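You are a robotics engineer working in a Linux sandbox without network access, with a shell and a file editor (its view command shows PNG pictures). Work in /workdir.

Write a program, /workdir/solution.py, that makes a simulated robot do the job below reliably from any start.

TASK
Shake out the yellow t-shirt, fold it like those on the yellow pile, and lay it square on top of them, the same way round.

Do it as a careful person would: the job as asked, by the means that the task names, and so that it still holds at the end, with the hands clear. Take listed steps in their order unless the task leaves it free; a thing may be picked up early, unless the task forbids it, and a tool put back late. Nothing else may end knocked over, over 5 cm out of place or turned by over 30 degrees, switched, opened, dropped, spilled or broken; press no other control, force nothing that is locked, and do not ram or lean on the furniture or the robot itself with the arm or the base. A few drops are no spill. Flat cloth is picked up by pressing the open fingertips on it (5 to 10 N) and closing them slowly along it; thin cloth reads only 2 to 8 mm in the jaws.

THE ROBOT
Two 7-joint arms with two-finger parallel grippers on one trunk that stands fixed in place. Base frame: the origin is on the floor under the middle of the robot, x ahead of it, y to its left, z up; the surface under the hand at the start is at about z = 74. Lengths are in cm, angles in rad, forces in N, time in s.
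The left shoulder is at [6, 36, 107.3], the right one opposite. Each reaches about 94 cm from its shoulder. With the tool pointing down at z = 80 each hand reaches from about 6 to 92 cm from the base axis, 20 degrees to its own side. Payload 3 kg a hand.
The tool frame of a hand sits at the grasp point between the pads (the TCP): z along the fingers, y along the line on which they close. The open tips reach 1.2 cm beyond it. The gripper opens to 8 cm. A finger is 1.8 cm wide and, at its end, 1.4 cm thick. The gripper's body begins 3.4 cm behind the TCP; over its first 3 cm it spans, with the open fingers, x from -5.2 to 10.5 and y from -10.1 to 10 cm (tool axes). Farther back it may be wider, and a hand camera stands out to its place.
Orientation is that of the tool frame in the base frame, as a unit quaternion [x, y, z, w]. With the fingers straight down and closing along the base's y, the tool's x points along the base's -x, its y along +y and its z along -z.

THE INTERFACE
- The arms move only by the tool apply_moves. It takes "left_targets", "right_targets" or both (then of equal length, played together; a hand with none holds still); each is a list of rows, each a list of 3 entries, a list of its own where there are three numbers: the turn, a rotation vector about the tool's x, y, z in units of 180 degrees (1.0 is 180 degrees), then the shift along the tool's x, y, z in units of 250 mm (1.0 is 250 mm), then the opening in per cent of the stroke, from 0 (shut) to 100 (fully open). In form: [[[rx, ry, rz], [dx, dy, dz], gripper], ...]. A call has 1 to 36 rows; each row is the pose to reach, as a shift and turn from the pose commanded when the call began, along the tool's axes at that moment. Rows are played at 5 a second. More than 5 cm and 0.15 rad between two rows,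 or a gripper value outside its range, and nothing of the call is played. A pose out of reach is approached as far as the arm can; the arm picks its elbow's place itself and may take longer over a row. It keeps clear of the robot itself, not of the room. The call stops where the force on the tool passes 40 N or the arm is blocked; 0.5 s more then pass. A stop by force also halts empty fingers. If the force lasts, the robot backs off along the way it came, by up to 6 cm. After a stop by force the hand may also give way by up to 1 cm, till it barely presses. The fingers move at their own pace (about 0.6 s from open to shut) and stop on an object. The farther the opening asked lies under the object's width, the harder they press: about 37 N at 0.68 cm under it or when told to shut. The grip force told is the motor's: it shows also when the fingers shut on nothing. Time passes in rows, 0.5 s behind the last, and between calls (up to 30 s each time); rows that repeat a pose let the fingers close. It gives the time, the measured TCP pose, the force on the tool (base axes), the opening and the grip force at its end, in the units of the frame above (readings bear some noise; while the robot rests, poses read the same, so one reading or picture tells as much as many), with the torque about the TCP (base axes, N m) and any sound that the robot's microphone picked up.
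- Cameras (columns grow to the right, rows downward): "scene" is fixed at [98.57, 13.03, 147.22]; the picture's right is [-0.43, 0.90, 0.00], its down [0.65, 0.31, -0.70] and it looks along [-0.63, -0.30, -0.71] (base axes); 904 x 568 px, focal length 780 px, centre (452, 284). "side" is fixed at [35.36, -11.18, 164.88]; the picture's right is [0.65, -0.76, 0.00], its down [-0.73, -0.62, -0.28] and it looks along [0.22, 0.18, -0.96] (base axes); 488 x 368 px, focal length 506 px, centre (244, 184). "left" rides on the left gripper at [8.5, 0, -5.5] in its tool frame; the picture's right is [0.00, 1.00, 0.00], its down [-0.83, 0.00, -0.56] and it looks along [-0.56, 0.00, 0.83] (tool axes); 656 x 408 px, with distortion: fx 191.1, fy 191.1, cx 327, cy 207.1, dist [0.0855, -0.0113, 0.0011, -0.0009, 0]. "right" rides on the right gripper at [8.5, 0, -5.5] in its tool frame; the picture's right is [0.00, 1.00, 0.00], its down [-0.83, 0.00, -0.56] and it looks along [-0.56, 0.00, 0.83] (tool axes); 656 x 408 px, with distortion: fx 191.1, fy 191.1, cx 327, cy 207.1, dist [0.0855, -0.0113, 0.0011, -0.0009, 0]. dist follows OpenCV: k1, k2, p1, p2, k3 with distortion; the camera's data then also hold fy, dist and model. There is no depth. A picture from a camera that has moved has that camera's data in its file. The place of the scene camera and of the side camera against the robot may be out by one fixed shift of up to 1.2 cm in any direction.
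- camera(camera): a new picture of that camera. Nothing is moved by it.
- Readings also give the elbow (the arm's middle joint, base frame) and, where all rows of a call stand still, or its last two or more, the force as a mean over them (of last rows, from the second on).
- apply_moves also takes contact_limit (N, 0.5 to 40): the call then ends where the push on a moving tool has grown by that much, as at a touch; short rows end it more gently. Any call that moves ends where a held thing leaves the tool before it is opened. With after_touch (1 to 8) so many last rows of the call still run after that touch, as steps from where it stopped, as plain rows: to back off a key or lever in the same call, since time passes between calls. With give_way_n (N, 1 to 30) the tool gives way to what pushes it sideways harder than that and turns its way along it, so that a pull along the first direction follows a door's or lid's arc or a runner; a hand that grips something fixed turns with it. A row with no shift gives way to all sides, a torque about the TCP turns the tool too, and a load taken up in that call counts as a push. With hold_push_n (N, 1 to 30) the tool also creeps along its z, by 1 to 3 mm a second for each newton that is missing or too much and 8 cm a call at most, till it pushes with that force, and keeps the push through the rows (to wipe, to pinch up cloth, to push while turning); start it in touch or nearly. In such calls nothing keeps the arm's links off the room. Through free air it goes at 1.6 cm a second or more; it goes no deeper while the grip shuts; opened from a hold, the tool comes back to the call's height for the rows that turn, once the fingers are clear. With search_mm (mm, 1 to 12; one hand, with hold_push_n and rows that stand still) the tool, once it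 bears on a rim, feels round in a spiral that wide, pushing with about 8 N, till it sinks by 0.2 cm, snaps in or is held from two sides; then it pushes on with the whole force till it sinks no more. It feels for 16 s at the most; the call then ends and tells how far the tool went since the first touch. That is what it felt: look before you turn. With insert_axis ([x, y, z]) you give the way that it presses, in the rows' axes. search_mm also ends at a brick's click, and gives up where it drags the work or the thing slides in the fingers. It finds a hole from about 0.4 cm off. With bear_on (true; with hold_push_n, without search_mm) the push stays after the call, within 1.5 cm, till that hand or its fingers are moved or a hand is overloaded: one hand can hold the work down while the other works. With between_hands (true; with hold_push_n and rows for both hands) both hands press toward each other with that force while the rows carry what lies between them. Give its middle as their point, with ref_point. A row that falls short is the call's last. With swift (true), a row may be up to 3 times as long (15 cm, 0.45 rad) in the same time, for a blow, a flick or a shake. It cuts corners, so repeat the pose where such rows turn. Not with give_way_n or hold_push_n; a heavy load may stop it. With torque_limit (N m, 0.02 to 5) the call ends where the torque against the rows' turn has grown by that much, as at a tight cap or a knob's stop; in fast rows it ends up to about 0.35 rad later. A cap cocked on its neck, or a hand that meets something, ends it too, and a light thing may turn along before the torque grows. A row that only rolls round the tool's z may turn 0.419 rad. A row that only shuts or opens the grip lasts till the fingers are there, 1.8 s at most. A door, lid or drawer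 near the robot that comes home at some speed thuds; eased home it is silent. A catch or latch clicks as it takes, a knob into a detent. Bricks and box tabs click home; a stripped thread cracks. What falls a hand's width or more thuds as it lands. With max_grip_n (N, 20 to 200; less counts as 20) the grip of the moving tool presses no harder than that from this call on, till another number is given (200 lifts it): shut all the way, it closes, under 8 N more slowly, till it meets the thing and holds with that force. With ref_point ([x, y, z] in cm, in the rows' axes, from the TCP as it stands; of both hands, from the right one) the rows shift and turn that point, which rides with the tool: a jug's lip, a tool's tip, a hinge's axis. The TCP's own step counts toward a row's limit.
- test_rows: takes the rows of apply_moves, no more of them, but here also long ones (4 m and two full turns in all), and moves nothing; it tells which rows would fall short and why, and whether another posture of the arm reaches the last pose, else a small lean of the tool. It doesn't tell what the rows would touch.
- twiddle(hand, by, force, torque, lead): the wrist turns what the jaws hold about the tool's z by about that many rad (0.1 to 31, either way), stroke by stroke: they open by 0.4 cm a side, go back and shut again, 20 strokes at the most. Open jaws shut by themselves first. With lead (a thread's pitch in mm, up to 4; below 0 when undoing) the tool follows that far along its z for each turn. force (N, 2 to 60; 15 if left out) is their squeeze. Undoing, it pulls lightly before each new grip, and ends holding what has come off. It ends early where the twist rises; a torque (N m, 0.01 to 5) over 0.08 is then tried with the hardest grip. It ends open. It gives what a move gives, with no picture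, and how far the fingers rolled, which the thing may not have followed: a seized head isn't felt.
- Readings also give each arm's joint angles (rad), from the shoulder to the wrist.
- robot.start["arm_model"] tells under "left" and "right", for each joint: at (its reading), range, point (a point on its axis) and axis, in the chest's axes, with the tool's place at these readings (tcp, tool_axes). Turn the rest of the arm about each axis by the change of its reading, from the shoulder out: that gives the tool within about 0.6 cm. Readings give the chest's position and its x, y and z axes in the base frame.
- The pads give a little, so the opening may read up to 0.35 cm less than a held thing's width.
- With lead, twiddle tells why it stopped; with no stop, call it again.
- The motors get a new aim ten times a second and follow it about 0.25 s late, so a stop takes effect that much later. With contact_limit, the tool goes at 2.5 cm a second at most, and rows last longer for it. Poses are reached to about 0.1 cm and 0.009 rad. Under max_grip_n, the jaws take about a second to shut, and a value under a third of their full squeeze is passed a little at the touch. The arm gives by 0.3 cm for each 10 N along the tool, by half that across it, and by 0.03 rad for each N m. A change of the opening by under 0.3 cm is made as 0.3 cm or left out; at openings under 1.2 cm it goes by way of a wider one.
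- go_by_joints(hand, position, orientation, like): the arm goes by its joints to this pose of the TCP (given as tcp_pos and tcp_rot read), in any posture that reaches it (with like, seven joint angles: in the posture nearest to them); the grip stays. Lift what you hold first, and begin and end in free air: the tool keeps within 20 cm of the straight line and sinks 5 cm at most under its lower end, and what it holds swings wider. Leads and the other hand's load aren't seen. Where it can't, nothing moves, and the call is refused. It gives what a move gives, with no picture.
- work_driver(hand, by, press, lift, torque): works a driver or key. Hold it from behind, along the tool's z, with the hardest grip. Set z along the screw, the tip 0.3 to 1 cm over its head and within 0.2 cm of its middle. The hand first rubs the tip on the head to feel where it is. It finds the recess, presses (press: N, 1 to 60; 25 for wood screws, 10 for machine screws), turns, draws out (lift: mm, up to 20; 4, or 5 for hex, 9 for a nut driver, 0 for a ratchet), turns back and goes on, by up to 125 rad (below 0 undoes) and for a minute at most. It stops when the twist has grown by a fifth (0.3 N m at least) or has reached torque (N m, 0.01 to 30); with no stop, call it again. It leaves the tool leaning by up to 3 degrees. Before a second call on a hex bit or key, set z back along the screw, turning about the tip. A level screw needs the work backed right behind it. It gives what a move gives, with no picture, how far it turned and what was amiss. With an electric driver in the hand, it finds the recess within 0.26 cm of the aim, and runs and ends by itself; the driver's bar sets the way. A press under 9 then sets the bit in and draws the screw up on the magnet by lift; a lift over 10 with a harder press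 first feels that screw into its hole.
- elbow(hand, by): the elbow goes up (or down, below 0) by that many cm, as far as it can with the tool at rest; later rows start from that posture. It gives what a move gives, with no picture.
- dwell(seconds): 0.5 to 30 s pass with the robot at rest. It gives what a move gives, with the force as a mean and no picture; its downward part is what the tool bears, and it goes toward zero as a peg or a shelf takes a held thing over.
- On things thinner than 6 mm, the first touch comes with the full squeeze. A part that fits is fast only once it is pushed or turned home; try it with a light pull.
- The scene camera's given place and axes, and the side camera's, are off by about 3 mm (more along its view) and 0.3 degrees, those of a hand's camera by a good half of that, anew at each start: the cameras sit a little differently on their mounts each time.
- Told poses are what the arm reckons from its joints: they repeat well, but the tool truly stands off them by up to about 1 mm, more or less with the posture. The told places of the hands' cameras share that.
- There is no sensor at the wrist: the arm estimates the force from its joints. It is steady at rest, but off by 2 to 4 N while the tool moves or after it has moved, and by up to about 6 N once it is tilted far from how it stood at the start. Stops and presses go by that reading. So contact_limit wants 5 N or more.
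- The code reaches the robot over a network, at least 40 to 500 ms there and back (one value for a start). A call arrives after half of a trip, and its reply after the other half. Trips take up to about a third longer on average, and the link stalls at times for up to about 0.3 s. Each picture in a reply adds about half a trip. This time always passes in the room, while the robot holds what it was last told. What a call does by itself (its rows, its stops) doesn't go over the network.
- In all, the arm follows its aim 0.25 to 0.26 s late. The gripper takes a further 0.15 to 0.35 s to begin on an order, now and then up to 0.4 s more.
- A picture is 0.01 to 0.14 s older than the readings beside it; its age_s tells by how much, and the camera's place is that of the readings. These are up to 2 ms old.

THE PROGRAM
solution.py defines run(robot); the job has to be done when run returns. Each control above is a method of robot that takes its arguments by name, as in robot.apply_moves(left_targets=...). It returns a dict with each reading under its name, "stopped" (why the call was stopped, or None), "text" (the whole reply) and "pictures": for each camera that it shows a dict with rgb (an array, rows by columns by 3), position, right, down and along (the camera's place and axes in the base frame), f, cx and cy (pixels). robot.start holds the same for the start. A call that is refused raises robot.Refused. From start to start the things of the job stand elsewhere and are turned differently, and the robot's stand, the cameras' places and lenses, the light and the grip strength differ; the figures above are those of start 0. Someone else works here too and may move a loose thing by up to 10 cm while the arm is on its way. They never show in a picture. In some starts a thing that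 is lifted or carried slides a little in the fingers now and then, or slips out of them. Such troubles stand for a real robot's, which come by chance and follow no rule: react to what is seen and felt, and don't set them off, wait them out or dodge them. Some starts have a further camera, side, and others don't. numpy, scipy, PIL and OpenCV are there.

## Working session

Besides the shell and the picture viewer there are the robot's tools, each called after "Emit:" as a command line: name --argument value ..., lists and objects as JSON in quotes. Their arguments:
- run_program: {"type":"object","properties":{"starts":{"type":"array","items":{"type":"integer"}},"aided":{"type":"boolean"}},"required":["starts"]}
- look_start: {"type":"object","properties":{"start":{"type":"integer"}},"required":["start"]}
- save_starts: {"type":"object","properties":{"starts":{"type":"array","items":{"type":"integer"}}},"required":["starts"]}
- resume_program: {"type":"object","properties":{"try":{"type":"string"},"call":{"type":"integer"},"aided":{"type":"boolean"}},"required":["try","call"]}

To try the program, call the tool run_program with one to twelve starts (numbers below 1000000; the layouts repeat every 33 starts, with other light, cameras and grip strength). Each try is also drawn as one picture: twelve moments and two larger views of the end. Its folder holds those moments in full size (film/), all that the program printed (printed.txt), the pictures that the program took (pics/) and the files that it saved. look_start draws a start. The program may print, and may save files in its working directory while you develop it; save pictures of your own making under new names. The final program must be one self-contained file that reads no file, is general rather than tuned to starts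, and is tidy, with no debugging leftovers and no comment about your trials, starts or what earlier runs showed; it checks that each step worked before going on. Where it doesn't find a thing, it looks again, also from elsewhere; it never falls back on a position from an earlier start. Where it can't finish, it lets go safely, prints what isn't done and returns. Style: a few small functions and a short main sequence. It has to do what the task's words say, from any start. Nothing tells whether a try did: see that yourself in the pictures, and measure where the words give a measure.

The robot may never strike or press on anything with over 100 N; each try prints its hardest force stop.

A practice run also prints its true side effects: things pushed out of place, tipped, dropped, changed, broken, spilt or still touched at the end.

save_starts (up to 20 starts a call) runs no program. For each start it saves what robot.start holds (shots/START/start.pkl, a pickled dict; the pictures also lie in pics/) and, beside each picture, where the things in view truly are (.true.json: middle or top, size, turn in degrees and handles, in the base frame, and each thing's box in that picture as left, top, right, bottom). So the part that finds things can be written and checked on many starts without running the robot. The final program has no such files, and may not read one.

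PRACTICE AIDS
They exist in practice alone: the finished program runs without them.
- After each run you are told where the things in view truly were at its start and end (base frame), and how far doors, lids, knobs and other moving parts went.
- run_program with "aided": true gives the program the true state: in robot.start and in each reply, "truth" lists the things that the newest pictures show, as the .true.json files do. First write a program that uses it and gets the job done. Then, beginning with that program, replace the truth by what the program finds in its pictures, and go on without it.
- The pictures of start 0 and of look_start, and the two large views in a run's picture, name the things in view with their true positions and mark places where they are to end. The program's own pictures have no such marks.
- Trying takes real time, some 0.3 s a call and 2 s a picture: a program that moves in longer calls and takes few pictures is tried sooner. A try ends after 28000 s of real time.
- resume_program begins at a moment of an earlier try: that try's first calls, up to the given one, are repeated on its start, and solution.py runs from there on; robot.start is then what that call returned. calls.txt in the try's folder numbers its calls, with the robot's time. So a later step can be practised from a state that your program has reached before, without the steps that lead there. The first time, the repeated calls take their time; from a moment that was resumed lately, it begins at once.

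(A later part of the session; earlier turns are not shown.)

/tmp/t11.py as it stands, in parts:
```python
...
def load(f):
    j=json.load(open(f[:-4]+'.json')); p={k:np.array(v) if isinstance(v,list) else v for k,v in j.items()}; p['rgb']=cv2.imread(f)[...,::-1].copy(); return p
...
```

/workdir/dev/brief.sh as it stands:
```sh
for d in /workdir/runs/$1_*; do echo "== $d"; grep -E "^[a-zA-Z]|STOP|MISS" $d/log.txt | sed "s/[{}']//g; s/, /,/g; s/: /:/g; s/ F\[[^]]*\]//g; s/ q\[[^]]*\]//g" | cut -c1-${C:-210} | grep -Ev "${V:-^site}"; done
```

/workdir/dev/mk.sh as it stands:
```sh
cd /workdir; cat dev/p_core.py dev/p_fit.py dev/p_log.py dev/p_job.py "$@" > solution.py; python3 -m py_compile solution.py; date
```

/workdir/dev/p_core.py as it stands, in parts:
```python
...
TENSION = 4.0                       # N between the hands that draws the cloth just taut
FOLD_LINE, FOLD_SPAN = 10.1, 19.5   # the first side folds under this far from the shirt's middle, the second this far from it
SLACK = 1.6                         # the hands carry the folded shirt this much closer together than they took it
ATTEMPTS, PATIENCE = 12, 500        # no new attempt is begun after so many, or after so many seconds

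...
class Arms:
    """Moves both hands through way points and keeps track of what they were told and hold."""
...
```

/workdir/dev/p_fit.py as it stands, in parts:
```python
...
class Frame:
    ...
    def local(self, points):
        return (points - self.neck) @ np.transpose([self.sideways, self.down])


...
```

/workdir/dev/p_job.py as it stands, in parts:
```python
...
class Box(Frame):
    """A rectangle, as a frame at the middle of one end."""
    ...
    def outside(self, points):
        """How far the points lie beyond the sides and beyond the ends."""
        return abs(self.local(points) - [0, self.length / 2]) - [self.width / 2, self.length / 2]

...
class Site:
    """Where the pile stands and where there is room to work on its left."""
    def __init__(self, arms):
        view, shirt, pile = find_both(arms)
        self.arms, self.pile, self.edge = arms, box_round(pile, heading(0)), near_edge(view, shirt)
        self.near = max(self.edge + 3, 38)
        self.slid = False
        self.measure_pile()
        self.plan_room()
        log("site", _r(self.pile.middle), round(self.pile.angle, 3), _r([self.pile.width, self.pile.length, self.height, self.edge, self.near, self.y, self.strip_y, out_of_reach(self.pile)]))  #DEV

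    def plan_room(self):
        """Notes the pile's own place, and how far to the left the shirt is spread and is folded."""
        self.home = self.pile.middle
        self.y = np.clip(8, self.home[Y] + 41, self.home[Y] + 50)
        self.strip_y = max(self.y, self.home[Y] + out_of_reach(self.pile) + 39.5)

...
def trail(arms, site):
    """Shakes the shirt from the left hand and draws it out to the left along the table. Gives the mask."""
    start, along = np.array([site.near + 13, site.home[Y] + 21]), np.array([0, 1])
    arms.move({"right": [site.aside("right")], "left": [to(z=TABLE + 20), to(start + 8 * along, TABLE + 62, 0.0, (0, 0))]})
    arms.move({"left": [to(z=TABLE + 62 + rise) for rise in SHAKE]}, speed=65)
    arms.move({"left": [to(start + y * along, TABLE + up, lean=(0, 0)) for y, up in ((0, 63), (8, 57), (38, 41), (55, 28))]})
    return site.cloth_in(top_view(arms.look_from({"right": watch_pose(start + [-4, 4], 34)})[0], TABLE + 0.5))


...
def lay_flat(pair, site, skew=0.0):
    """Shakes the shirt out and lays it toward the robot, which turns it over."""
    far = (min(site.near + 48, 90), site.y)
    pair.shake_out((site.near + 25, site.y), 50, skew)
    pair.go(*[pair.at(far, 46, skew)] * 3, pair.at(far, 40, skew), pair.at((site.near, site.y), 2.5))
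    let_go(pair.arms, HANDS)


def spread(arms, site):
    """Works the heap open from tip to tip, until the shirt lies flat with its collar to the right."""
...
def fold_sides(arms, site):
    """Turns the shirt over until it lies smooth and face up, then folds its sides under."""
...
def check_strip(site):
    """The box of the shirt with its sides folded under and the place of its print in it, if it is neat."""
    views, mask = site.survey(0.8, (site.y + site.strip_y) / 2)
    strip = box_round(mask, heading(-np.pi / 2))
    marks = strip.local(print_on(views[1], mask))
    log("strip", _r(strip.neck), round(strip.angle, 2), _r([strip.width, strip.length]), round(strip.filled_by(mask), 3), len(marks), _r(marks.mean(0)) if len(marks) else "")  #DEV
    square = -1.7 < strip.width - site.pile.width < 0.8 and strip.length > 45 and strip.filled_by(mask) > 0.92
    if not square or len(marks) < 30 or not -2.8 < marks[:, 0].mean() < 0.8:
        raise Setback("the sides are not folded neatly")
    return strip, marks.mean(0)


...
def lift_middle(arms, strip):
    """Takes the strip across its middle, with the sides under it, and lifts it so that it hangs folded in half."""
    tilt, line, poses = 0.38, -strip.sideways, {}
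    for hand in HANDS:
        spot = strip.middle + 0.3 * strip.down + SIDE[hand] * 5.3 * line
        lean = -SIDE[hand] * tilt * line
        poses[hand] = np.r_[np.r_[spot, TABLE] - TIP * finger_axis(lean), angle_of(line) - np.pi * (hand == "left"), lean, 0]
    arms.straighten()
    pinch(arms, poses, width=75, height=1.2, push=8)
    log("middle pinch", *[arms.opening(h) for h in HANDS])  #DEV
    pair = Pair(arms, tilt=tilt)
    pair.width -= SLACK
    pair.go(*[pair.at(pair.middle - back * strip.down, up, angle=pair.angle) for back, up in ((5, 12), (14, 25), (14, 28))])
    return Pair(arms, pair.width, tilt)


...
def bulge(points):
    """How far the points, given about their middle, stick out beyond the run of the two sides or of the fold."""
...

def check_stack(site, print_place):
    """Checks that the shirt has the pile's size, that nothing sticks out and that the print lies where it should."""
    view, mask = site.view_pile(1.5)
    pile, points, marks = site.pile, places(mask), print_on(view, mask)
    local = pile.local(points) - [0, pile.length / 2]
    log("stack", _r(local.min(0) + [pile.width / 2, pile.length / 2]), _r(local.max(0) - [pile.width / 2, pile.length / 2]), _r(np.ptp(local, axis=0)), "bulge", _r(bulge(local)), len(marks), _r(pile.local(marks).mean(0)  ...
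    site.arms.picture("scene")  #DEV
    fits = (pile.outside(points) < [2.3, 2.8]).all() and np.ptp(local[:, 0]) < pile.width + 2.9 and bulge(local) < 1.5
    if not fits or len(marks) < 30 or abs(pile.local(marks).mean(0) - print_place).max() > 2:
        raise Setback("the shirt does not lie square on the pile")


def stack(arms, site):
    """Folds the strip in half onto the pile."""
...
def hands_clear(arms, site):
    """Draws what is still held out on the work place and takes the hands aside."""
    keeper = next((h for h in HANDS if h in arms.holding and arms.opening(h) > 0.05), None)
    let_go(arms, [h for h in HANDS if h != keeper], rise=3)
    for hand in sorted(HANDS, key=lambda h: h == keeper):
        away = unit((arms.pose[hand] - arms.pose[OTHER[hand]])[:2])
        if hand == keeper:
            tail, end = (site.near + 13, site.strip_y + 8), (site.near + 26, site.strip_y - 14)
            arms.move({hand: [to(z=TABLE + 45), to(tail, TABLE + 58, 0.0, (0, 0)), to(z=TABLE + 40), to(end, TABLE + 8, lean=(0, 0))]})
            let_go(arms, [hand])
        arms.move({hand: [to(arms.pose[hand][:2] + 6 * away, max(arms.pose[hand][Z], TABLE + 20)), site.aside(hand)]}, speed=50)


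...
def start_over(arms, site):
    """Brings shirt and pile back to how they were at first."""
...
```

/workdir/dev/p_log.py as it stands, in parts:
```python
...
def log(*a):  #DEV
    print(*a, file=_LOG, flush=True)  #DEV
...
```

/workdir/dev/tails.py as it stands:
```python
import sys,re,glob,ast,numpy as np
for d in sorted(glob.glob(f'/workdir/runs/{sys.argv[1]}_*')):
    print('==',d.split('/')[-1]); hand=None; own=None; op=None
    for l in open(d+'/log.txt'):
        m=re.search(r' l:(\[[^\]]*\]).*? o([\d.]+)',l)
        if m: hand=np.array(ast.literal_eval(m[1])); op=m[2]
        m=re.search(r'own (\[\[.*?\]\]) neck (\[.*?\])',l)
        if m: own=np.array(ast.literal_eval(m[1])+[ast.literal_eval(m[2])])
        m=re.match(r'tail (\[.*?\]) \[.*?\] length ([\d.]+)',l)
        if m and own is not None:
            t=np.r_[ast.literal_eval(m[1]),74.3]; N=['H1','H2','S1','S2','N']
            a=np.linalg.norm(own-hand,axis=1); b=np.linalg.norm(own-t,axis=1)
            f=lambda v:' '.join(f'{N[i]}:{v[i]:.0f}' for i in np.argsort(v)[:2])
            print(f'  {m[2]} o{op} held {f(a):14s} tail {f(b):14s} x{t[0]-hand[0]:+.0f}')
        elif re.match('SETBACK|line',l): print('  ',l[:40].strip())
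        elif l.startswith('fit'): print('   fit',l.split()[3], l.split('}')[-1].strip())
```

```bash
cd /workdir; python3 - <<'E'
import json,glob,re
import numpy as np
for d in sorted(glob.glob('runs/03[12]_*')):
    L=open(d+'/log.txt').read().split('\n')
    for i,l in enumerate(L):
        if l.startswith('stack'):
            n=int(re.match(r'\[(\d+)\]',L[i-1]).group(1))
            t=json.load(open(f'{d}/c{n:03d}_right.json'))['truth']
            st=[x for x in L[:i] if x.startswith('strip')][-1]
            print(d[5:],l[:70], '|', re.findall(r'\[[^\]]*\]',st)[1], {k:v for k,v in t.items() if k in('corners','centre','size')})
print(t)
E
ls shots | head -3; cat shots/0/pics/*scene*.true.json 2>/dev/null | head -c 2500
```

```text
031_start33 stack [-0.7, -1.2] [1.4, 1.3] [22.5, 25.3] bulge 1.2 457 [0.5, -0.4] | [21.1, 47.1] {'centre': [54.2, -38.8, 79.3], 'corners': [[42.7, -29.1, 79.9], [44.1, -49.0, 80.1], [65.4, -47.0, 79.1], [65.0, -27.0, 79.1]]}
031_start36 stack [0.4, -0.5] [0.3, 1.3] [20.4, 24.7] bulge 1.0 368 [0.5, 0.8] | [19.7, 47.4] {'centre': [58.8, -34.7, 79.5], 'corners': [[47.5, -27.2, 80.4], [49.6, -44.5, 80.0], [71.2, -42.1, 81.3], [68.6, -23.3, 78.7]]}
031_start40 stack [-0.0, -1.5] [1.9, 1.2] [22.6, 25.6] bulge 1.3 435 [1.1, -0.0] | [19.9, 47.3] {'centre': [44.7, -14.0, 79.5], 'corners': [[34.2, -23.6, 79.2], [54.7, -24.4, 79.8], [55.6, -4.2, 81.0], [33.8, -4.4, 79.9]]}
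031_start43 stack [-0.5, -0.3] [0.9, 1.3] [21.7, 24.4] bulge 0.7 461 [0.6, 0.5] | [19.8, 46.6] {'centre': [44.7, -43.6, 79.5], 'corners': [[33.4, -33.7, 80.3], [34.6, -52.7, 80.6], [56.3, -51.9, 79.4], [56.2, -33.5, 79.0]]}
031_start45 stack [-0.7, -1.2] [0.1, 0.9] [21.2, 25.0] bulge 1.3 430 [0.2, -0.5] | [19.8, 47.3] {'centre': [49.9, -28.3, 79.7], 'corners': [[39.1, -19.3, 80.1], [39.7, -38.3, 79.3], [61.5, -36.0, 80.7], [61.1, -17.7, 79.3]]}
031_start50 stack [0.2, -1.1] [-0.2, 0.9] [20.1, 24.7] bulge 1.2 461 [0.6, -1.0] | [19.4, 47.1] {'centre': [74.4, -16.8, 79.7], 'corners': [[62.7, -8.8, 79.7], [65.7, -27.1, 80.4], [87.2, -23.8, 80.4], [83.5, -4.6, 79.1]]}
031_start52 stack [-0.4, -1.8] [-0.5, 0.7] [20.6, 25.4] bulge 1.7 460 [0.3, -1.5] | [19.6, 47.3] {'centre': [49.8, -41.5, 79.7], 'corners': [[38.4, -33.2, 79.7], [40.3, -52.0, 80.2], [62.3, -49.7, 79.4], [60.1, -30.8, 78.9]]}
031_start52 stack [-0.9, -1.1] [2.2, 0.7] [23.6, 24.7] bulge 1.8 366 [-0.2, -0.8] | [19.7, 47.3] {'centre': [48.9, -41.5, 79.4], 'corners': [[38.2, -32.0, 80.4], [38.8, -51.2, 79.4], [58.8, -53.1, 81.3], [59.3, -30.5, 79.1]]}
031_start57 stack [-0.3, -1.1] [1.2, 1.1] [21.8, 24.8] bulge 1.0 493 [-0.0, -0.1] | [19.3, 47.3] {'centre': [59.8, -23.6, 79.6], 'corners': [[49.2, -13.7, 80.7], [49.6, -32.5, 80.5], [70.0, -33.9, 80.2], [70.7, -12.9, 79.1]]}
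031_start62 stack [-0.2, -1.4] [0.4, 1.2] [21.1, 25.4] bulge 0.9 380 [-0.2, -0.4] | [20.0, 47.0] {'centre': [54.5, -37.5, 79.6], 'corners': [[43.6, -27.9, 79.9], [44.3, -47.4, 80.8], [66.1, -45.4, 79.4], [65.7, -27.3, 79.5]]}
032_start38 stack [-0.6, -0.9] [1.1, 1.6] [21.0, 25.0] bulge 0.5 200 [0.3, -0.8] | [19.3, 47.5] {'centre': [44.4, -28.5, 79.3], 'corners': [[33.6, -37.8, 79.5], [55.8, -38.5, 79.4], [56.1, -19.3, 80.9], [33.6, -19.1, 80.7]]}
032_start46 stack [-0.8, -0.8] [0.6, 1.1] [21.8, 24.5] bulge 0.5 481 [0.1, -0.3] | [19.1, 47.2] {'centre': [54.7, -28.5, 79.4], 'corners': [[43.6, -19.7, 80.5], [43.6, -37.5, 79.5], [66.0, -37.6, 80.8], [65.4, -17.2, 78.1]]}
032_start49 stack [-0.8, -0.5] [-0.4, 1.7] [20.9, 24.9] bulge 0.7 420 [0.4, -0.4] | [20.0, 47.6] {'centre': [49.3, -18.2, 79.7], 'corners': [[39.1, -8.6, 81.0], [39.7, -27.8, 80.5], [60.9, -26.4, 79.0], [60.6, -8.1, 80.3]]}
032_start53 stack [-0.5, -1.3] [1.0, 1.2] [22.0, 25.4] bulge 0.3 389 [0.6, -0.3] | [19.7, 47.3] {'centre': [49.9, -42.7, 79.5], 'corners': [[38.3, -33.5, 79.4], [39.9, -53.1, 80.0], [62.4, -51.3, 80.2], [60.1, -30.8, 79.5]]}
032_start59 stack [-0.1, -0.7] [0.4, 1.2] [20.9, 24.8] bulge 1.0 483 [0.2, -1.0] | [19.3, 47.5] {'centre': [58.9, -32.9, 79.8], 'corners': [[48.0, -23.7, 80.0], [49.7, -42.5, 79.4], [70.6, -42.3, 79.9], [68.7, -21.3, 78.8]]}
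032_start60 stack [0.3, -1.4] [1.9, 0.8] [22.1, 25.0] bulge 0.9 405 [0.9, -0.5] | [20.1, 47.6] {'centre': [59.5, -33.2, 79.5], 'corners': [[48.3, -24.4, 79.6], [49.6, -42.8, 80.2], [70.6, -43.5, 80.8], [69.9, -22.9, 79.9]]}
032_start69 stack [0.2, -1.5] [0.4, 0.7] [20.7, 25.1] bulge 0.3 459 [0.6, -1.1] | [19.1, 47.5] {'centre': [59.6, -33.4, 79.7], 'corners': [[47.9, -25.3, 79.8], [50.6, -43.6, 80.5], [72.1, -41.7, 80.2], [69.7, -22.2, 79.2]]}
032_start70 stack [-1.3, -1.1] [-0.1, 1.6] [21.5, 25.3] bulge 0.5 431 [0.0, -0.1] | [19.3, 47.3] {'centre': [49.5, -18.1, 79.5], 'corners': [[38.9, -8.6, 80.8], [38.4, -27.5, 79.8], [61.3, -28.3, 79.6], [61.2, -8.6, 79.5]]}
032_start73 stack [-1.2, -1.5] [2.5, 0.6] [24.1, 24.9] bulge 0.6 410 [0.4, -0.2] | [19.9, 47.1] {'centre': [45.4, -14.1, 79.4], 'corners': [[34.1, -5.3, 80.2], [35.7, -24.2, 79.2], [54.6, -24.5, 80.0], [55.7, -2.4, 78.1]]}
032_start81 stack [-0.4, -0.5] [1.2, 1.3] [22.1, 24.9] bulge 0.5 369 [-0.4, 0.7] | [20.8, 46.8] {'centre': [58.8, -33.8, 79.6], 'corners': [[47.3, -24.7, 80.1], [49.5, -44.2, 79.4], [71.1, -41.4, 79.1], [69.5, -23.1, 79.5]]}
032_start91 stack [-0.4, -1.0] [-0.2, 1.2] [20.6, 24.9] bulge 0.3 484 [-0.4, -1.2] | [19.8, 47.1] {'centre': [63.7, -29.1, 79.6], 'corners': [[51.7, -20.8, 80.5], [54.4, -40.0, 80.0], [76.3, -37.6, 78.7], [74.1, -17.4, 78.8]]}
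{'name': 'yellow t-shirt', 'centre': [63.7, -29.1, 79.6], 'corners': [[51.7, -20.8, 80.5], [54.4, -40.0, 80.0], [76.3, -37.6, 78.7], [74.1, -17.4, 78.8]], 'top_z': 82.3, 'own_corners': [[74.2, -26.5, 79.1], [74.7, -32.8, 78.6], [68.0, -29.6, 79.2], [67.8, -32.9, 81.1]], 'lies_open': 0.27, 'neck': [75.6, -27.4, 78.3]}
0
1
10
{"time_s": 0.0, "things": [{"name": "yellow t-shirt", "centre": [57.6, 2.6, 77.0], "corners": [[49.0, 12.8, 75.5], [55.8, -7.8, 75.3], [68.6, -1.8, 74.6], [58.4, 12.7, 74.9]], "top_z": 82.8, "own_corners": [[50.0, 5.3, 74.2], [56.3, -0.1, 74.5], [55.8, -5.8, 74.1], [52.8, 11.9, 74.1]], "lies_open": 0.18, "neck": [67.3, -0.6, 74.9], "box": [423, 397, 659, 563]}, {"name": "folded yellow t-shirt", "centre": [56.0, -43.3, 77.1], "size": [21.5, 24.4, 2.1], "yaw": -89.0, "tilt": 0, "foot_top_z": [76.1, 78.1], "box": [55, 233, 292, 415]}, {"name": "folded yellow t-shirt", "centre": [56.8, -42.8, 75.0], "size": [21.5, 24.4, 2.1], "yaw": -91.0, "tilt": 0, "foot_top_z": [73.8, 76.2], "box": [62, 289, 297, 433]}, {"name": "eaves frame", "centre": [63.0, 54.0, 74.5], "size": [18.8, 12.2, 1.0], "yaw": -90.0, "tilt": 0, "foot_top_z": [74.0, 75.0]}, {"name": "potted nerve plant", "centre": [39.0, 46.5, 77.3], "size": [3.8, 3.8, 6.7], "yaw": -90.0, "tilt": 0, "foot_top_z": [74.0, 80.7]}, {"name": "glasshouse roof", "centre": [49.0, 54.0, 77.3], "size": [14.4, 7.8, 6.7], "yaw": -90.0, "tilt": 0, "foot_top_z": [74.0, 80.7]}]}
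```

```bash
cd /workdir; python3 - <<'E'
import json,glob,re
import numpy as np
R=[]
for d in sorted(glob.glob('runs/03[12]_*')):
    L=open(d+'/log.txt').read().split('\n')
    seen=False
    for i,l in enumerate(L):
        if l.startswith('line'): seen=False
        if l.startswith('strip') and not seen:
            seen=True
            n=int(re.match(r'\[(\d+)\]',L[i-1]).group(1))
            t=json.load(open(f'{d}/c{n:03d}_right.json'))['truth']
            v=[float(x) for x in re.findall(r'-?\d+\.?\d*',l)]
            if len(v)<9: continue
            side=np.array([-np.sin(v[2]),np.cos(v[2])])
            off=(np.array(t['neck'][:2])-v[:2])@side
            R.append((v[3],off,v[7]))
            print(d[5:],'w',v[3],'fill',v[5],'neck off',round(off,1),'print',v[7],v[8], 'far/near half', round(v[3]/2+off,1), round(v[3]/2-off,1))
R=np.array(R); print(np.median(R,0), R.std(0))
E
```

```text
031_start33 w 21.0 fill 0.963 neck off -1.1 print -2.7 14.3 far/near half 9.4 11.6
031_start36 w 19.7 fill 0.921 neck off -1.1 print -0.3 14.5 far/near half 8.7 11.0
031_start40 w 19.9 fill 0.966 neck off -0.3 print -2.1 13.7 far/near half 9.6 10.3
031_start43 w 19.8 fill 0.953 neck off -2.1 print -2.9 13.3 far/near half 7.8 12.0
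031_start45 w 19.8 fill 0.95 neck off -1.0 print -1.5 14.6 far/near half 8.9 10.9
031_start50 w 19.2 fill 0.953 neck off -1.0 print -1.4 14.7 far/near half 8.6 10.6
031_start52 w 19.6 fill 0.96 neck off -0.7 print -0.8 14.4 far/near half 9.1 10.5
031_start52 w 19.7 fill 0.965 neck off 0.5 print -1.2 13.7 far/near half 10.4 9.3
031_start57 w 19.3 fill 0.954 neck off -0.1 print -0.7 14.4 far/near half 9.6 9.7
031_start62 w 19.9 fill 0.97 neck off -0.4 print -1.5 14.5 far/near half 9.6 10.3
032_start38 w 19.3 fill 0.955 neck off -0.2 print -0.6 14.4 far/near half 9.5 9.8
032_start46 w 19.1 fill 0.958 neck off 0.4 print -0.5 14.7 far/near half 9.9 9.2
032_start49 w 20.0 fill 0.954 neck off -1.1 print -1.4 14.6 far/near half 8.9 11.1
032_start53 w 19.6 fill 0.959 neck off -0.1 print -0.7 14.0 far/near half 9.7 9.9
032_start59 w 19.2 fill 0.952 neck off -0.9 print -1.0 15.1 far/near half 8.7 10.5
032_start60 w 20.1 fill 0.951 neck off 0.0 print -0.7 14.2 far/near half 10.1 10.0
032_start69 w 19.1 fill 0.956 neck off -0.3 print -1.1 14.4 far/near half 9.3 9.8
032_start70 w 19.3 fill 0.954 neck off -0.3 print -1.3 12.9 far/near half 9.3 10.0
032_start73 w 19.9 fill 0.96 neck off 1.3 print -1.8 13.2 far/near half 11.2 8.7
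032_start81 w 19.0 fill 0.934 neck off -1.1 print -1.2 14.3 far/near half 8.4 10.6
032_start81 w 20.8 fill 0.963 neck off -1.4 print -3.3 14.0 far/near half 9.0 11.8
032_start81 w 20.8 fill 0.949 neck off -0.4 print -1.9 13.4 far/near half 10.0 10.8
032_start91 w 19.8 fill 0.965 neck off -0.4 print -1.2 13.7 far/near half 9.5 10.3
[19.7        -0.39982944 -1.2       ] [0.53941087 0.70258424 0.76137871]
```

```bash
cd /workdir; python3 - <<'E'
import re
def sub(f,a,b):
    s=open(f).read(); assert s.count(a)==1,(a,s.count(a)); open(f,'w').write(s.replace(a,b))
c,j='dev/p_core.py','dev/p_job.py'
sub(c,"FOLD_LINE, FOLD_SPAN = 10.1, 19.5","FOLD_LINE, FOLD_SPAN = 10.6, 20.0")
sub(c,"ATTEMPTS, PATIENCE = 12, 500 ","ATTEMPTS, PATIENCE = 12, 1500")
sub(j,"self.near = max(self.edge + 3, 38)\n","self.near, self.lane = np.clip(self.edge + 3, 38, 49), max(self.edge + 16, 51)\n")
sub(j,"np.array([site.near + 13, site.home[Y] + 21])","np.array([site.lane, site.home[Y] + 21])")
sub(j,"(site.near + 13, site.strip_y + 8), (site.near + 26, site.strip_y - 14)","(site.lane, site.strip_y + 8), (site.lane + 13, site.strip_y - 14)")
sub(j,"far = (min(site.near + 48, 90), site.y)","far = (min(site.near + 48, 92), site.y)")
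sub(j,"square = -1.7 < strip.width - site.pile.width < 0.8","square = -1.5 < strip.width - site.pile.width < 1.1")
sub(j,"not -2.8 < marks[:, 0].mean() < 0.8","not -2.6 < marks[:, 0].mean() < 1")
sub(j,"SIDE[hand] * 5.3 * line","SIDE[hand] * 5.5 * line")
sub(j,"def check_stack(site, print_place):","def check_stack(site, strip, print_place):")
sub(j,"    check_stack(site, print_place)","    check_stack(site, strip, print_place)")
sub(j,"""    fits = (pile.outside(points) < [2.3, 2.8]).all() and np.ptp(local[:, 0]) < pile.width + 2.9 and bulge(local) < 1.5
    if not fits or len(marks) < 30""","""    narrow = np.ptp(local[:, 0]) < min(pile.width + 3.3, strip.width + 3)
    fits = narrow and (pile.outside(points) < [2.4, 2.8]).all() and bulge(local) < 1.5
    if not fits or len(marks) < 30""")
E
cat > /tmp/o_rec.py <<'E'

def run(robot):
    arms = Arms(robot)
    site = Site.__new__(Site)
    site.arms, site.pile, site.edge, site.height, site.slid = arms, Box(np.array([55.4, -28.5]), 3.142, 20.3, 22.6), 31.5, 3.8, False
    site.near, site.lane = 38, 51
    site.plan_room()
    for _ in range(2):
        try:
            start_over(arms, site)
            spread(arms, site)
            fold_sides(arms, site)
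            stack(arms, site)
            break
        except Setback as e:
            log("SETBACK", e)
    hands_clear(arms, site); log("END")
E
sh dev/mk.sh /tmp/o_rec.py; timeout 500 python3 dev/offline.py 17 25 7 2>&1 | tail -20; sh dev/mk.sh /tmp/o_rec.py
```

```text
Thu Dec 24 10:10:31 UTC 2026
Traceback (most recent call last):
  File "/workdir/dev/offline.py", line 33, in <module>
    spot,axis=tip_toward(places(step('trail',lambda:trail(arms,site))),heading(-np.pi/2))
                                ~~~~^^^^^^^^^^^^^^^^^^^^^^^^^^^^^^^^^
  File "/workdir/dev/offline.py", line 23, in step
    try: res=f()
             ~^^
  File "/workdir/dev/offline.py", line 33, in <lambda>
    spot,axis=tip_toward(places(step('trail',lambda:trail(arms,site))),heading(-np.pi/2))
                                                    ~~~~~^^^^^^^^^^^
  File "<string>", line 663, in trail
AttributeError: 'Site' object has no attribute 'lane'
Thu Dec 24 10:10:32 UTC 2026
```

Emit:
resume_program --try "032_start46" --call 73 --aided true

```text
start 46: the program ran to its end; ended at 548 s after 164 calls; force stops 0; side effects: none; picture: runs/034_start46/film.png
truly, at the start (base frame, cm): yellow t-shirt middle [64.5, 18.8, 77.0], its own corners (two of the hem, then the upper outer ends) [[56.6, 19.9, 74.2], [63.8, 15.8, 74.5], [64.4, 10.2, 74.1], [58.0, 27.0, 74.1]], the middle of its top edge [74.7, 17.6, 74.9], 18% lying open; folded yellow t-shirt middle [56.0, -28.3, 77.1], turned -89.0 degrees; folded yellow t-shirt middle [56.8, -27.8, 75.0], turned -91.0 degrees; potted nerve plant middle [39.0, 61.5, 77.3], turned -90.0 degrees; glasshouse roof middle [49.0, 69.0, 77.3], turned -90.0 degrees; eaves frame middle [63.0, 69.0, 74.5], turned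 -90.0 degrees; potted moss middle [39.0, 69.0, 76.5], turned -90.0 degrees
truly, at the end (base frame, cm): yellow t-shirt middle [52.2, 39.3, 75.8], its own corners (two of the hem, then the upper outer ends) [[51.8, 25.1, 74.7], [47.9, 47.0, 74.1], [42.7, 46.9, 74.1], [50.9, 17.0, 75.0]], the middle of its top edge [52.7, 40.9, 74.9], 31% lying open; potted nerve plant middle [39.0, 61.5, 77.3], turned -90.0 degrees; potted moss middle [39.0, 69.0, 76.5], turned -90.0 degrees; glasshouse roof middle [49.0, 69.0, 77.3], turned -90.0 degrees; folded yellow t-shirt middle [56.0, -28.3, 77.1], turned -89.0 degrees; folded yellow t-shirt middle [56.8, -27.8, 75.0], turned -91.0 degrees
```

```bash
cd /workdir; C=150 V='^tension|^straighten' sh dev/brief.sh 034; python3 dev/tails.py 034; sed -n 1,40p dev/offline.py
```

```text
== /workdir/runs/034_start46
pile [55.1,-28.4] 3.142 [22.5,25.1] 0.93
[20] t=203.1 w=59 n=11 g54 hold_push_n r:[61.5,-28.3,80.0] y-0.00 L0.00,-0.00 o0.48 MISS 1.8 
pile [55.3,-28.5] -3.118 [20.3,22.6] 0.95
tail [56.3,43.0] [-0.2,-1.0] length 32.6
tail [56.8,40.0] [-0.0,-1.0] length 34.4
tail [57.2,37.2] [-0.1,-1.0] length 36.3
[69] t=321.5 w=618 n=16 g31 r:[42.2,-48.2,111.6] y0.00 L0.00,0.01 o7.96 l:[57.0,37.3,89.0] y1.50 L-0.00,-0.00 o0.0 MISS 59.9 STOP stopped in row 4 (le
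SETBACK stopped in row 4 (left hand):the held thing left the tool; the commanded pose is now the measured one
pile [55.3,-28.5] -3.117 [20.3,22.6] 0.95
tail [59.9,36.7] [0.1,-1.0] length 37.8
tail [42.3,15.9] [-0.5,-0.8] length 51.9
tail [55.9,30.7] [-0.1,-1.0] length 40.4
tail [50.3,18.5] [-0.0,-1.0] length 49.1
tail [49.3,20.2] [0.1,-1.0] length 47.8
tail [44.7,15.2] [0.2,-1.0] length 52.0
tail [49.9,15.0] [-0.5,-0.9] length 51.7
tail [48.7,19.5] [-0.1,-1.0] length 48.4
SETBACK the shirt did not come open
END
== 034_start46
  32.6 o0.7 held H2:10 H1:14    tail N:1 S2:4       x+6
  34.4 o0.76 held S1:12 H2:17    tail S2:3 N:8       x+6
  36.3 o0.7 held N:8 S1:20      tail H1:3 H2:6      x+6
   SETBACK stopped in row 4 (left hand): th
  37.8 o0.72 held S1:4 N:10      tail H1:3 S2:7      x+9
  51.9 o0.36 held H1:3 H2:27     tail N:6 S1:7       x-9
  40.4 o0.74 held N:4 S1:5       tail H1:3 H2:6      x+5
  49.1 o0.36 held H2:4 H1:11     tail N:2 S1:6       x-1
  47.8 o0.48 held N:4 S2:13      tail H2:2 H1:8      x-2
  52.0 o0.56 held H2:3 H1:26     tail S2:2 N:12      x-6
  51.7 o0.36 held S2:3 N:25      tail H2:1 S1:5      x-1
  48.4 o0.4 held S1:6 N:26      tail S2:3 H1:6      x-2
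   SETBACK the shirt did not come open
import sys,glob,os,time,copy; sys.path.insert(0,'/workdir/dev'); os.chdir('/tmp')
from fake import Fake
exec(open('/workdir/solution.py').read())
log=lambda *a:None; log_move=lambda *a:None; log_look=lambda *a:None
L={0:(56,-43.3),1:(56,-33.3),3:(61,-48.3),4:(51,-18.3),5:(46,-28.3),7:(46,-13.3),10:(46,-43.3),14:(56,-23.3),15:(61,-38.3),17:(76,-33.3),19:(51,-48.3),24:(61,-23.3),25:(66,-43.3),29:(56,-38.3)}
def rect(c,ang,w,l):
    f=Frame(c,ang); q=f.local(GRID); return (abs(q[...,0])<w/2)&(abs(q[...,1])<l/2)
play=Arms.play; stat={}
def play2(s,rows,**o):
    stat['over']=max(stat.get('over',0),max(abs(overreach(h,r[h])) for r in rows for h in r))
    stat['gap']=min(stat.get('gap',99),s.least_gap(rows))
    stat['yaw']=min(stat.get('yaw',9),min(yaw_room(h,r[h][:2],r[h][YAW]) for r in rows for h in r))
    return play(s,rows,**o)
Arms.play=play2
for n in [int(a) for a in sys.argv[1:]] or L:
    px,py=L[n]; px-=0.4; r=Fake(n); arms=Arms(r); site=Site.__new__(Site); site.arms=arms
    site.pile=Box((px,py),np.pi,20.4,22.7); site.edge=px-24.6; site.height=3.4; site.slid=False
    site.near=max(site.edge+3,38); site.plan_room(); d=out_of_reach(site.pile)
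    out=[f"{n} d={d:.1f} sy={site.strip_y:.0f}"]
    def step(name,f,branch=False):
        global arms
        stat.clear(); a=copy.deepcopy(arms) if branch else None
        try: res=f()
        except Setback as e: out.append(f"{name}:!{e}"); res=None
        if stat.get('over',0)>0.6 or stat.get('gap',9)<2.5 or stat.get('yaw',1)<0: out.append(f"{name}:o{stat['over']:.1f},g{stat['gap']:.1f},y{stat['yaw']:.1f}")
        if branch: arms=a; site.arms=a
        return res
    site.cloth_in=lambda v: rect((site.near+13,py+76-20),np.pi/2,6,40)
    site.view_pile=lambda *a:(site.pile_picture(),rect(site.pile.middle,np.pi,20.4,22.7))
    step('mp',lambda:[site.pile_picture(s) for s in (12,-12,0)])
    step('survey',lambda:site.survey())
    step('p1',lambda:pinch(arms,plan_pinch(arms,{'left':np.array([px-8,py+50])},heading(0.6))))
    spot,axis=tip_toward(places(step('trail',lambda:trail(arms,site))),heading(-np.pi/2))
    step('hc1',lambda:hands_clear(arms,site),True)
    step('p2',lambda:pinch(arms,plan_pinch(arms,{'right':spot},across(axis))))
    step('diag',lambda:lay_diagonal(arms,site,54))
    fr=Frame((np.clip(site.edge+8,41,55)+19.5,site.y-14),np.radians(137))
    step('p3',lambda:pinch(arms,plan_pinch(arms,{'right':fr.at((-10.75,2.6))},fr.sideways,turn=wrap(np.pi/2-fr.angle))))
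    out.append(f"sh y{arms.pose['right'][YAW]:.1f} L{np.hypot(*arms.pose['right'][LEAN]):.2f}")
    step('flat',lambda:lay_flat(Pair(arms,43.6),site,4))
```

```bash
cd /workdir; cat dev/tails.py; ls runs | sed 's/_.*//' | uniq -c | tail -14; grep -n "length >" dev/p_job*.py
```

```text
import sys,re,glob,ast,numpy as np
for d in sorted(glob.glob(f'/workdir/runs/{sys.argv[1]}_*')):
    print('==',d.split('/')[-1]); hand=None; own=None; op=None
    for l in open(d+'/log.txt'):
        m=re.search(r' l:(\[[^\]]*\]).*? o([\d.]+)',l)
        if m: hand=np.array(ast.literal_eval(m[1])); op=m[2]
        m=re.search(r'own (\[\[.*?\]\]) neck (\[.*?\])',l)
        if m: own=np.array(ast.literal_eval(m[1])+[ast.literal_eval(m[2])])
        m=re.match(r'tail (\[.*?\]) \[.*?\] length ([\d.]+)',l)
        if m and own is not None:
            t=np.r_[ast.literal_eval(m[1]),74.3]; N=['H1','H2','S1','S2','N']
            a=np.linalg.norm(own-hand,axis=1); b=np.linalg.norm(own-t,axis=1)
            f=lambda v:' '.join(f'{N[i]}:{v[i]:.0f}' for i in np.argsort(v)[:2])
            print(f'  {m[2]} o{op} held {f(a):14s} tail {f(b):14s} x{t[0]-hand[0]:+.0f}')
        elif re.match('SETBACK|line',l): print('  ',l[:40].strip())
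        elif l.startswith('fit'): print('   fit',l.split()[3], l.split('}')[-1].strip())
      1 021
      1 022
      1 023
      1 024
     12 025
      1 026
      1 027
      1 028
      1 029
      1 030
     12 031
     12 032
      1 033
      1 034
dev/p_job.py:271:        if length > 53:
dev/p_job.py:340:    square = -1.5 < strip.width - site.pile.width < 1.1 and strip.length > 45 and strip.filled_by(mask) > 0.92
dev/p_job_020.py:190:        if length > 51.5:
dev/p_job_025.py:242:        if length > 50.5:
dev/p_job_025.py:303:    square = abs(strip.width - site.pile.width) < 2 and strip.length > 45 and strip.fill > 0.9
dev/p_job_031.py:265:        if length > 53:
dev/p_job_031.py:329:    square = -1.7 < strip.width - site.pile.width < 0.8 and strip.length > 45 and strip.filled_by(mask) > 0.92
dev/p_job_032.py:271:        if length > 53:
dev/p_job_032.py:340:    square = -1.7 < strip.width - site.pile.width < 0.8 and strip.length > 45 and strip.filled_by(mask) > 0.92
```

```bash
cd /workdir; for n in 025 031; do python3 dev/tails.py $n | grep -v '^   line' | cut -c1-75; done | head -230
```

```text
== 025_start0
  48.7 o0.47 held S2:1 N:25      tail H2:3 S1:4      x-2
  58.2 o0.27 held H2:2 H1:28     tail S2:2 N:8       x-2
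   fit 136.6 [-16.8, 43.6]
   fit 86.5 73.0 67.0
== 025_start10
  48.1 o0.48 held S2:2 N:24      tail H2:2 S1:5      x-2
  51.8 o0.29 held H2:2 H1:29     tail N:5 S2:6       x+1
   fit 63.7 [12.0, 44.5]
  52.9 o0.38 held N:2 S2:20      tail H2:2 H1:11     x+1
   fit 20.5 [23.4, 38.2]
  54.3 o0.34 held H2:1 H1:27     tail N:5 S2:6       x-3
   fit 135.1 [-18.8, 39.7]
   fit -174.5 58.0 67.0
   SETBACK the shirt does not lie open
  52.7 o0.41 held H2:2 H1:25     tail S2:5 N:7       x+4
   fit 130.3 [-13.6, 42.2]
   fit 91.5 66.0 64.0
   fit 90.5 0.0 0.0
   fit 89.7 0.0 3.0
== 025_start12
  49.6 o0.69 held S2:1 N:25      tail H2:2 S1:6      x-0
  57.2 o0.31 held H2:2 H1:29     tail S2:1 N:14      x-4
   fit 139.6 [-17.4, 41.6]
   fit 88.9 176.0 193.0
   fit 89.6 0.0 0.0
   fit 88.5 12.0 9.0
   SETBACK the shirt does not lie square on
  34.5 o0.42 held S2:12 H1:17    tail H2:1 S1:7      x+4
  56.0 o0.29 held H2:1 H1:28     tail N:2 S2:8       x+6
   fit 47.7 [12.2, 41.9]
  52.9 o0.71 held S2:4 N:6       tail H2:2 H1:24     x-5
   fit -46.3 [15.8, 12.0]
  55.3 o0.36 held H2:2 H1:28     tail S2:2 N:15      x-2
   fit 139.2 [-18.8, 39.3]
   fit 179.8 85.0 113.0
   SETBACK the shirt does not lie open
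== 025_start15
  49.2 o0.5 held S2:1 N:24      tail H2:3 S1:9      x-4
  58.2 o0.29 held H2:2 H1:28     tail S2:2 N:9       x+0
   fit 136.7 [-17.1, 43.7]
   fit 86.2 67.0 65.0
== 025_start17
  48.5 o0.52 held S2:2 N:25      tail H2:3 S1:4      x-2
  57.5 o0.24 held H2:1 H1:28     tail S2:2 N:9       x-1
   fit 136.6 [-16.9, 41.5]
   fit 93.2 59.0 69.0
   fit 92.1 0.0 0.0
   fit 88.1 23.0 26.0
   SETBACK the shirt does not lie square on
  32.0 o0.64 held H1:17 S2:17    tail S1:2 H2:4      x+3
  28.5 o0.36 held H2:21 S1:24    tail S2:2 H1:5      x+0
   SETBACK the shirt is not in view
== 025_start19
  49.0 o0.53 held S2:1 N:24      tail H2:2 S1:11     x-3
  57.7 o0.25 held H2:3 H1:28     tail S2:2 N:7       x+1
   fit 136.4 [-17.2, 42.4]
   fit -179.2 64.0 61.0
   SETBACK the shirt does not lie open
  48.3 o0.6 held H2:3 H1:26     tail N:4 S2:9       x-2
  52.1 o0.5 held N:3 S2:15      tail H2:1 H1:13     x-6
   fit -54.9 [15.5, 6.2]
  53.4 o0.28 held H2:1 H1:28     tail N:7 S2:9       x-2
   fit 130.7 [-19.3, 39.9]
   fit 88.8 113.0 130.0
   SETBACK the shirt does not lie square on
== 025_start24
  48.7 o0.62 held S2:1 N:25      tail H2:2 S1:7      x+5
  56.5 o0.35 held H2:2 H1:29     tail S2:2 N:19      x-10
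   fit 135.6 [-15.2, 43.0]
   fit 91.4 62.0 72.0
   SETBACK the shirt does not lie square on
   SETBACK the shirt is not in view
  36.1 o0.35 held S2:8 N:12      tail H2:3 H1:6      x+5
  45.5 o0.31 held H1:10 H2:17    tail N:1 S2:5       x-2
  44.5 o0.82 held N:0 S2:4       tail H2:3 H1:8      x-6
  45.4 o0.35 held H1:15 H2:16    tail N:4 S1:4       x+4
  45.8 o0.7 held S1:3 N:5       tail H1:3 H2:14     x-1
  56.0 o0.35 held H1:3 H2:28     tail S1:3 N:12      x+0
   fit 137.3 [-16.5, 40.5]
   fit 92.9 0.0 0.0
   fit 90.6 42.0 49.0
== 025_start25
  48.9 o0.61 held S2:2 N:25      tail H2:3 S1:5      x-3
  56.9 o0.32 held H2:1 H1:28     tail S2:2 N:10      x-6
   fit 136.7 [-16.4, 43.8]
   fit 87.3 61.0 49.0
   SETBACK the pile would not slide
   SETBACK the pile would not slide
   SETBACK the pile would not slide
   SETBACK the pile would not slide
== 025_start29
  47.9 o0.66 held S2:2 N:24      tail S1:1 H2:3      x-1
  51.7 o0.42 held S1:2 H2:3      tail S2:0 N:24      x-10
   fit -177.2 [-23.7, 42.9]
  56.1 o0.37 held S2:1 N:25      tail H2:2 S1:11     x+5
   fit -134.9 [-17.8, 7.1]
  56.6 o0.33 held H2:2 H1:29     tail S2:2 S1:18     x-13
   fit 142.5 [-18.6, 41.0]
   fit 177.8 64.0 66.0
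   SETBACK the shirt does not lie open
  54.1 o0.31 held H2:3 H1:27     tail S2:2 N:11      x+1
   fit 133.5 [-15.7, 42.5]
   fit 87.8 126.0 127.0
   fit 89.7 0.0 0.0
   fit 90.4 4.0 0.0
   SETBACK the shirt does not lie square on
== 025_start3
  49.1 o0.48 held S2:2 N:24      tail H2:2 S1:9      x+1
  58.2 o0.26 held H2:3 H1:28     tail S2:3 N:10      x+2
   fit 135.3 [-16.8, 44.4]
   fit 84.3 44.0 11.0
   SETBACK stopped in row 5 (right hand): t
  55.8 o0.22 held H2:10 H1:26    tail N:3 S1:12      x-4
   fit -31.3 [15.1, 15.2]
  52.9 o0.54 held N:8 S2:18      tail H2:5 H1:13     x-4
   fit 31.8 [20.2, 40.9]
  49.9 o0.22 held H2:4 H1:17     tail N:7 S2:7       x+3
  45.7 o0.38 held N:6 S2:19      tail H2:2 H1:6      x-3
  50.7 o0.38 held H2:2 H1:19     tail N:4 S2:17      x-8
   fit -179.9 [-23.7, 45.8]
  51.1 o0.32 held S2:8 N:16      tail H2:0 S1:11     x+1
   fit -140.2 [-12.2, 5.6]
   SETBACK the left hand fell short
== 025_start4
  48.4 o0.68 held S2:2 N:24      tail H2:2 S1:9      x-1
  55.4 o0.24 held H2:3 H1:28     tail S2:3 N:9       x+2
   fit 51.8 [13.3, 44.7]
  54.3 o0.4 held S2:10 N:10     tail H2:2 S1:22     x-1
   fit -50.1 [13.3, 9.1]
  56.4 o0.4 held H2:2 H1:28     tail S2:2 N:9       x-3
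   fit 140.8 [-18.1, 39.9]
   fit -178.7 40.0 54.0
   SETBACK the shirt does not lie open
  56.3 o0.32 held H2:2 H1:28     tail S2:2 N:14      x-1
   fit 132.3 [-15.0, 43.0]
   fit 87.6 50.0 34.0
   SETBACK the shirt does not lie square on
== 025_start7
  48.7 o0.49 held S2:2 N:25      tail H2:2 S1:5      x-0
  54.3 o0.3 held H2:1 H1:28     tail N:6 S2:8       x+6
   fit 51.4 [13.2, 44.9]
  54.2 o0.46 held N:8 S2:10      tail H2:2 H1:22     x-8
   fit 32.3 [22.4, 42.0]
  53.2 o0.43 held H2:3 H1:28     tail N:10 S2:11     x+3
   fit -29.0 [18.6, 17.9]
  53.5 o0.46 held S2:10 N:11     tail H2:2 H1:21     x-6
   fit -48.7 [19.2, 9.0]
  56.2 o0.4 held H2:1 H1:28     tail S2:3 N:8       x-1
   fit 140.4 [-19.8, 40.5]
   fit 179.0 0.0 0.0
   SETBACK the shirt does not lie open
  51.2 o0.3 held H2:3 H1:28     tail S2:2 N:6       x-7
   fit 143.8 [-17.2, 40.4]
   fit 89.1 4.0 10.0
   SETBACK the shirt does not lie square on
== 031_start33
  48.9 o0.45 held S2:1 N:25      tail H2:3 S1:5      x-0
  57.1 o0.32 held H2:3 H1:29     tail S2:1 N:12      x-4
   fit 136.9 [-15.8, 41.9]
   fit 87.8 55.0 49.0
   fit 88.1 0.0 0.0
   fit 89.0 14.0 10.0
== 031_start36
  49.3 o0.52 held S2:2 N:26      tail H2:3 S1:4      x-2
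  58.0 o0.34 held H2:1 H1:28     tail S2:2 N:10      x-0
   fit 135.9 [-16.6, 44.3]
   fit 85.0 63.0 74.0
== 031_start37
  46.8 o0.48 held S2:1 N:24      tail H2:3 S1:6      x+0
  46.2 o0.42 held H2:3 H1:28     tail S2:2 N:11      x-8
  52.2 o0.44 held S2:2 N:25      tail S1:2 H2:5      x+5
  54.6 o0.4 held S1:2 N:25      tail H1:3 S2:13     x+2
   fit -141.9 [-15.4, 6.2]
  52.2 o0.4 held H1:2 H2:28     tail S1:4 N:6       x-0
  52.8 o0.44 held S1:3 N:22      tail H1:2 S2:3      x-8
  49.8 o0.57 held S2:2 H1:3      tail S1:2 H2:25     x-10
  50.1 o0.55 held S1:3 N:25      tail S2:3 H1:7      x-10
   SETBACK the shirt did not come open
  38.6 o0.57 held S1:9 N:22      tail S2:2 H1:3      x+1
  48.7 o0.34 held S2:3 N:25      tail S1:2 H2:8      x-6
  56.4 o0.42 held S1:2 N:24      tail H1:3 S2:11     x+5
   fit -140.2 [-24.0, 10.4]
  56.6 o0.32 held H1:2 H2:29     tail S1:3 N:13      x-10
   fit 140.1 [-18.6, 40.3]
   fit -179.7 0.0 0.0
   SETBACK the shirt does not lie open
== 031_start40
  48.7 o0.53 held S2:1 N:25      tail H2:2 S1:4      x-1
  56.1 o0.3 held H2:2 H1:29     tail N:5 S2:8       x+2
   fit 53.3 [15.0, 45.1]
  53.8 o0.73 held N:7 S2:13      tail H2:2 H1:13     x-4
   fit 33.0 [21.6, 40.9]
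  54.6 o0.36 held H2:1 H1:28     tail S2:1 N:11      x+0
   fit 141.3 [-18.6, 38.6]
   fit 129.7 25.0 31.0
   SETBACK the shirt does not lie open
  52.8 o0.33 held H2:2 H1:28     tail S2:3 N:17      x-9
  52.5 o0.69 held S2:2 N:23      tail S1:2 H2:6      x+4
  54.7 o0.49 held S1:1 N:26      tail H1:2 S2:10     x-1
   fit -141.6 [-23.6, 11.3]
  55.3 o0.43 held H1:2 H2:31     tail S1:1 N:11      x-8
   fit 144.2 [-18.8, 40.3]
   fit 91.1 0.0 0.0
   fit 91.6 62.0 67.0
== 031_start43
  50.0 o0.49 held S2:2 N:25      tail H2:2 S1:7      x+0
  57.3 o0.21 held H2:3 H1:28     tail S2:3 N:6       x+0
   fit 134.7 [-16.1, 42.6]
   fit 81.7 56.0 53.0
   SETBACK the shirt does not lie open
  47.2 o0.49 held H2:3 H1:25     tail N:4 S1:11      x+4
  49.6 o0.42 held N:8 S2:12      tail H2:2 H1:7      x-7
  54.9 o0.3 held H2:1 H1:28     tail N:4 S2:12      x-2
   fit 56.0 [7.9, 44.9]
  51.9 o0.49 held N:3 S2:12      tail H2:2 H1:13     x-2
  53.3 o0.44 held H2:1 H1:28     tail N:5 S2:13      x-12
   fit -91.8 [3.8, -3.6]
  51.0 o0.51 held N:2 S2:14      tail H2:2 H1:13     x-4
  55.8 o0.3 held H2:2 H1:28     tail S2:5 N:13      x-7
   fit 134.3 [-18.1, 42.6]
   fit 84.6 79.0 66.0
== 031_start45
  48.3 o0.53 held S2:1 N:25      tail H2:2 S1:8      x-0
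  58.5 o0.24 held H2:3 H1:28     tail S2:1 N:12      x-0
   fit 136.9 [-17.1, 43.0]
   fit 81.5 56.0 60.0
   fit 86.3 0.0 0.0
   fit 90.5 0.0 0.0
== 031_start48
```

```bash
cd /workdir; sed -i 's/if length > 53:/if length > 50.5:/' dev/p_job.py; sed -i 's/site.near=max(site.edge+3,38);/site.near=np.clip(site.edge+3,38,49); site.lane=max(site.edge+16,51);/; s/rect((site.near+13,/rect((site.lane,/' dev/offline.py; sh dev/mk.sh; timeout 550 python3 dev/offline.py 17 25 7 3 10 2>&1 | tail -20
```

```text
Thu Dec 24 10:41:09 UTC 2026
17 d=20.8 sy=27 sh y2.7 L0.60 slid21.5 lift:o0.0,g-3.4,y0.6 -1.5 uncover:o3.7,g12.3,y1.2 t=191
25 d=15.7 sy=12 sh y2.4 L0.00 slid16.5 lift:o0.0,g1.4,y0.9 -2.0 t=181
7 d=0.0 sy=28 sh y3.1 L0.60 slid0.0 lift:o0.0,g0.3,y0.6 -4.0 t=122
3 d=15.0 sy=6 sh y2.4 L0.00 slid15.0 lift:o0.0,g2.2,y1.0 -1.5 t=167
10 d=0.0 sy=7 sh y2.4 L0.00 slid0.0 lift:o0.0,g2.1,y1.0 -4.0 t=123
```

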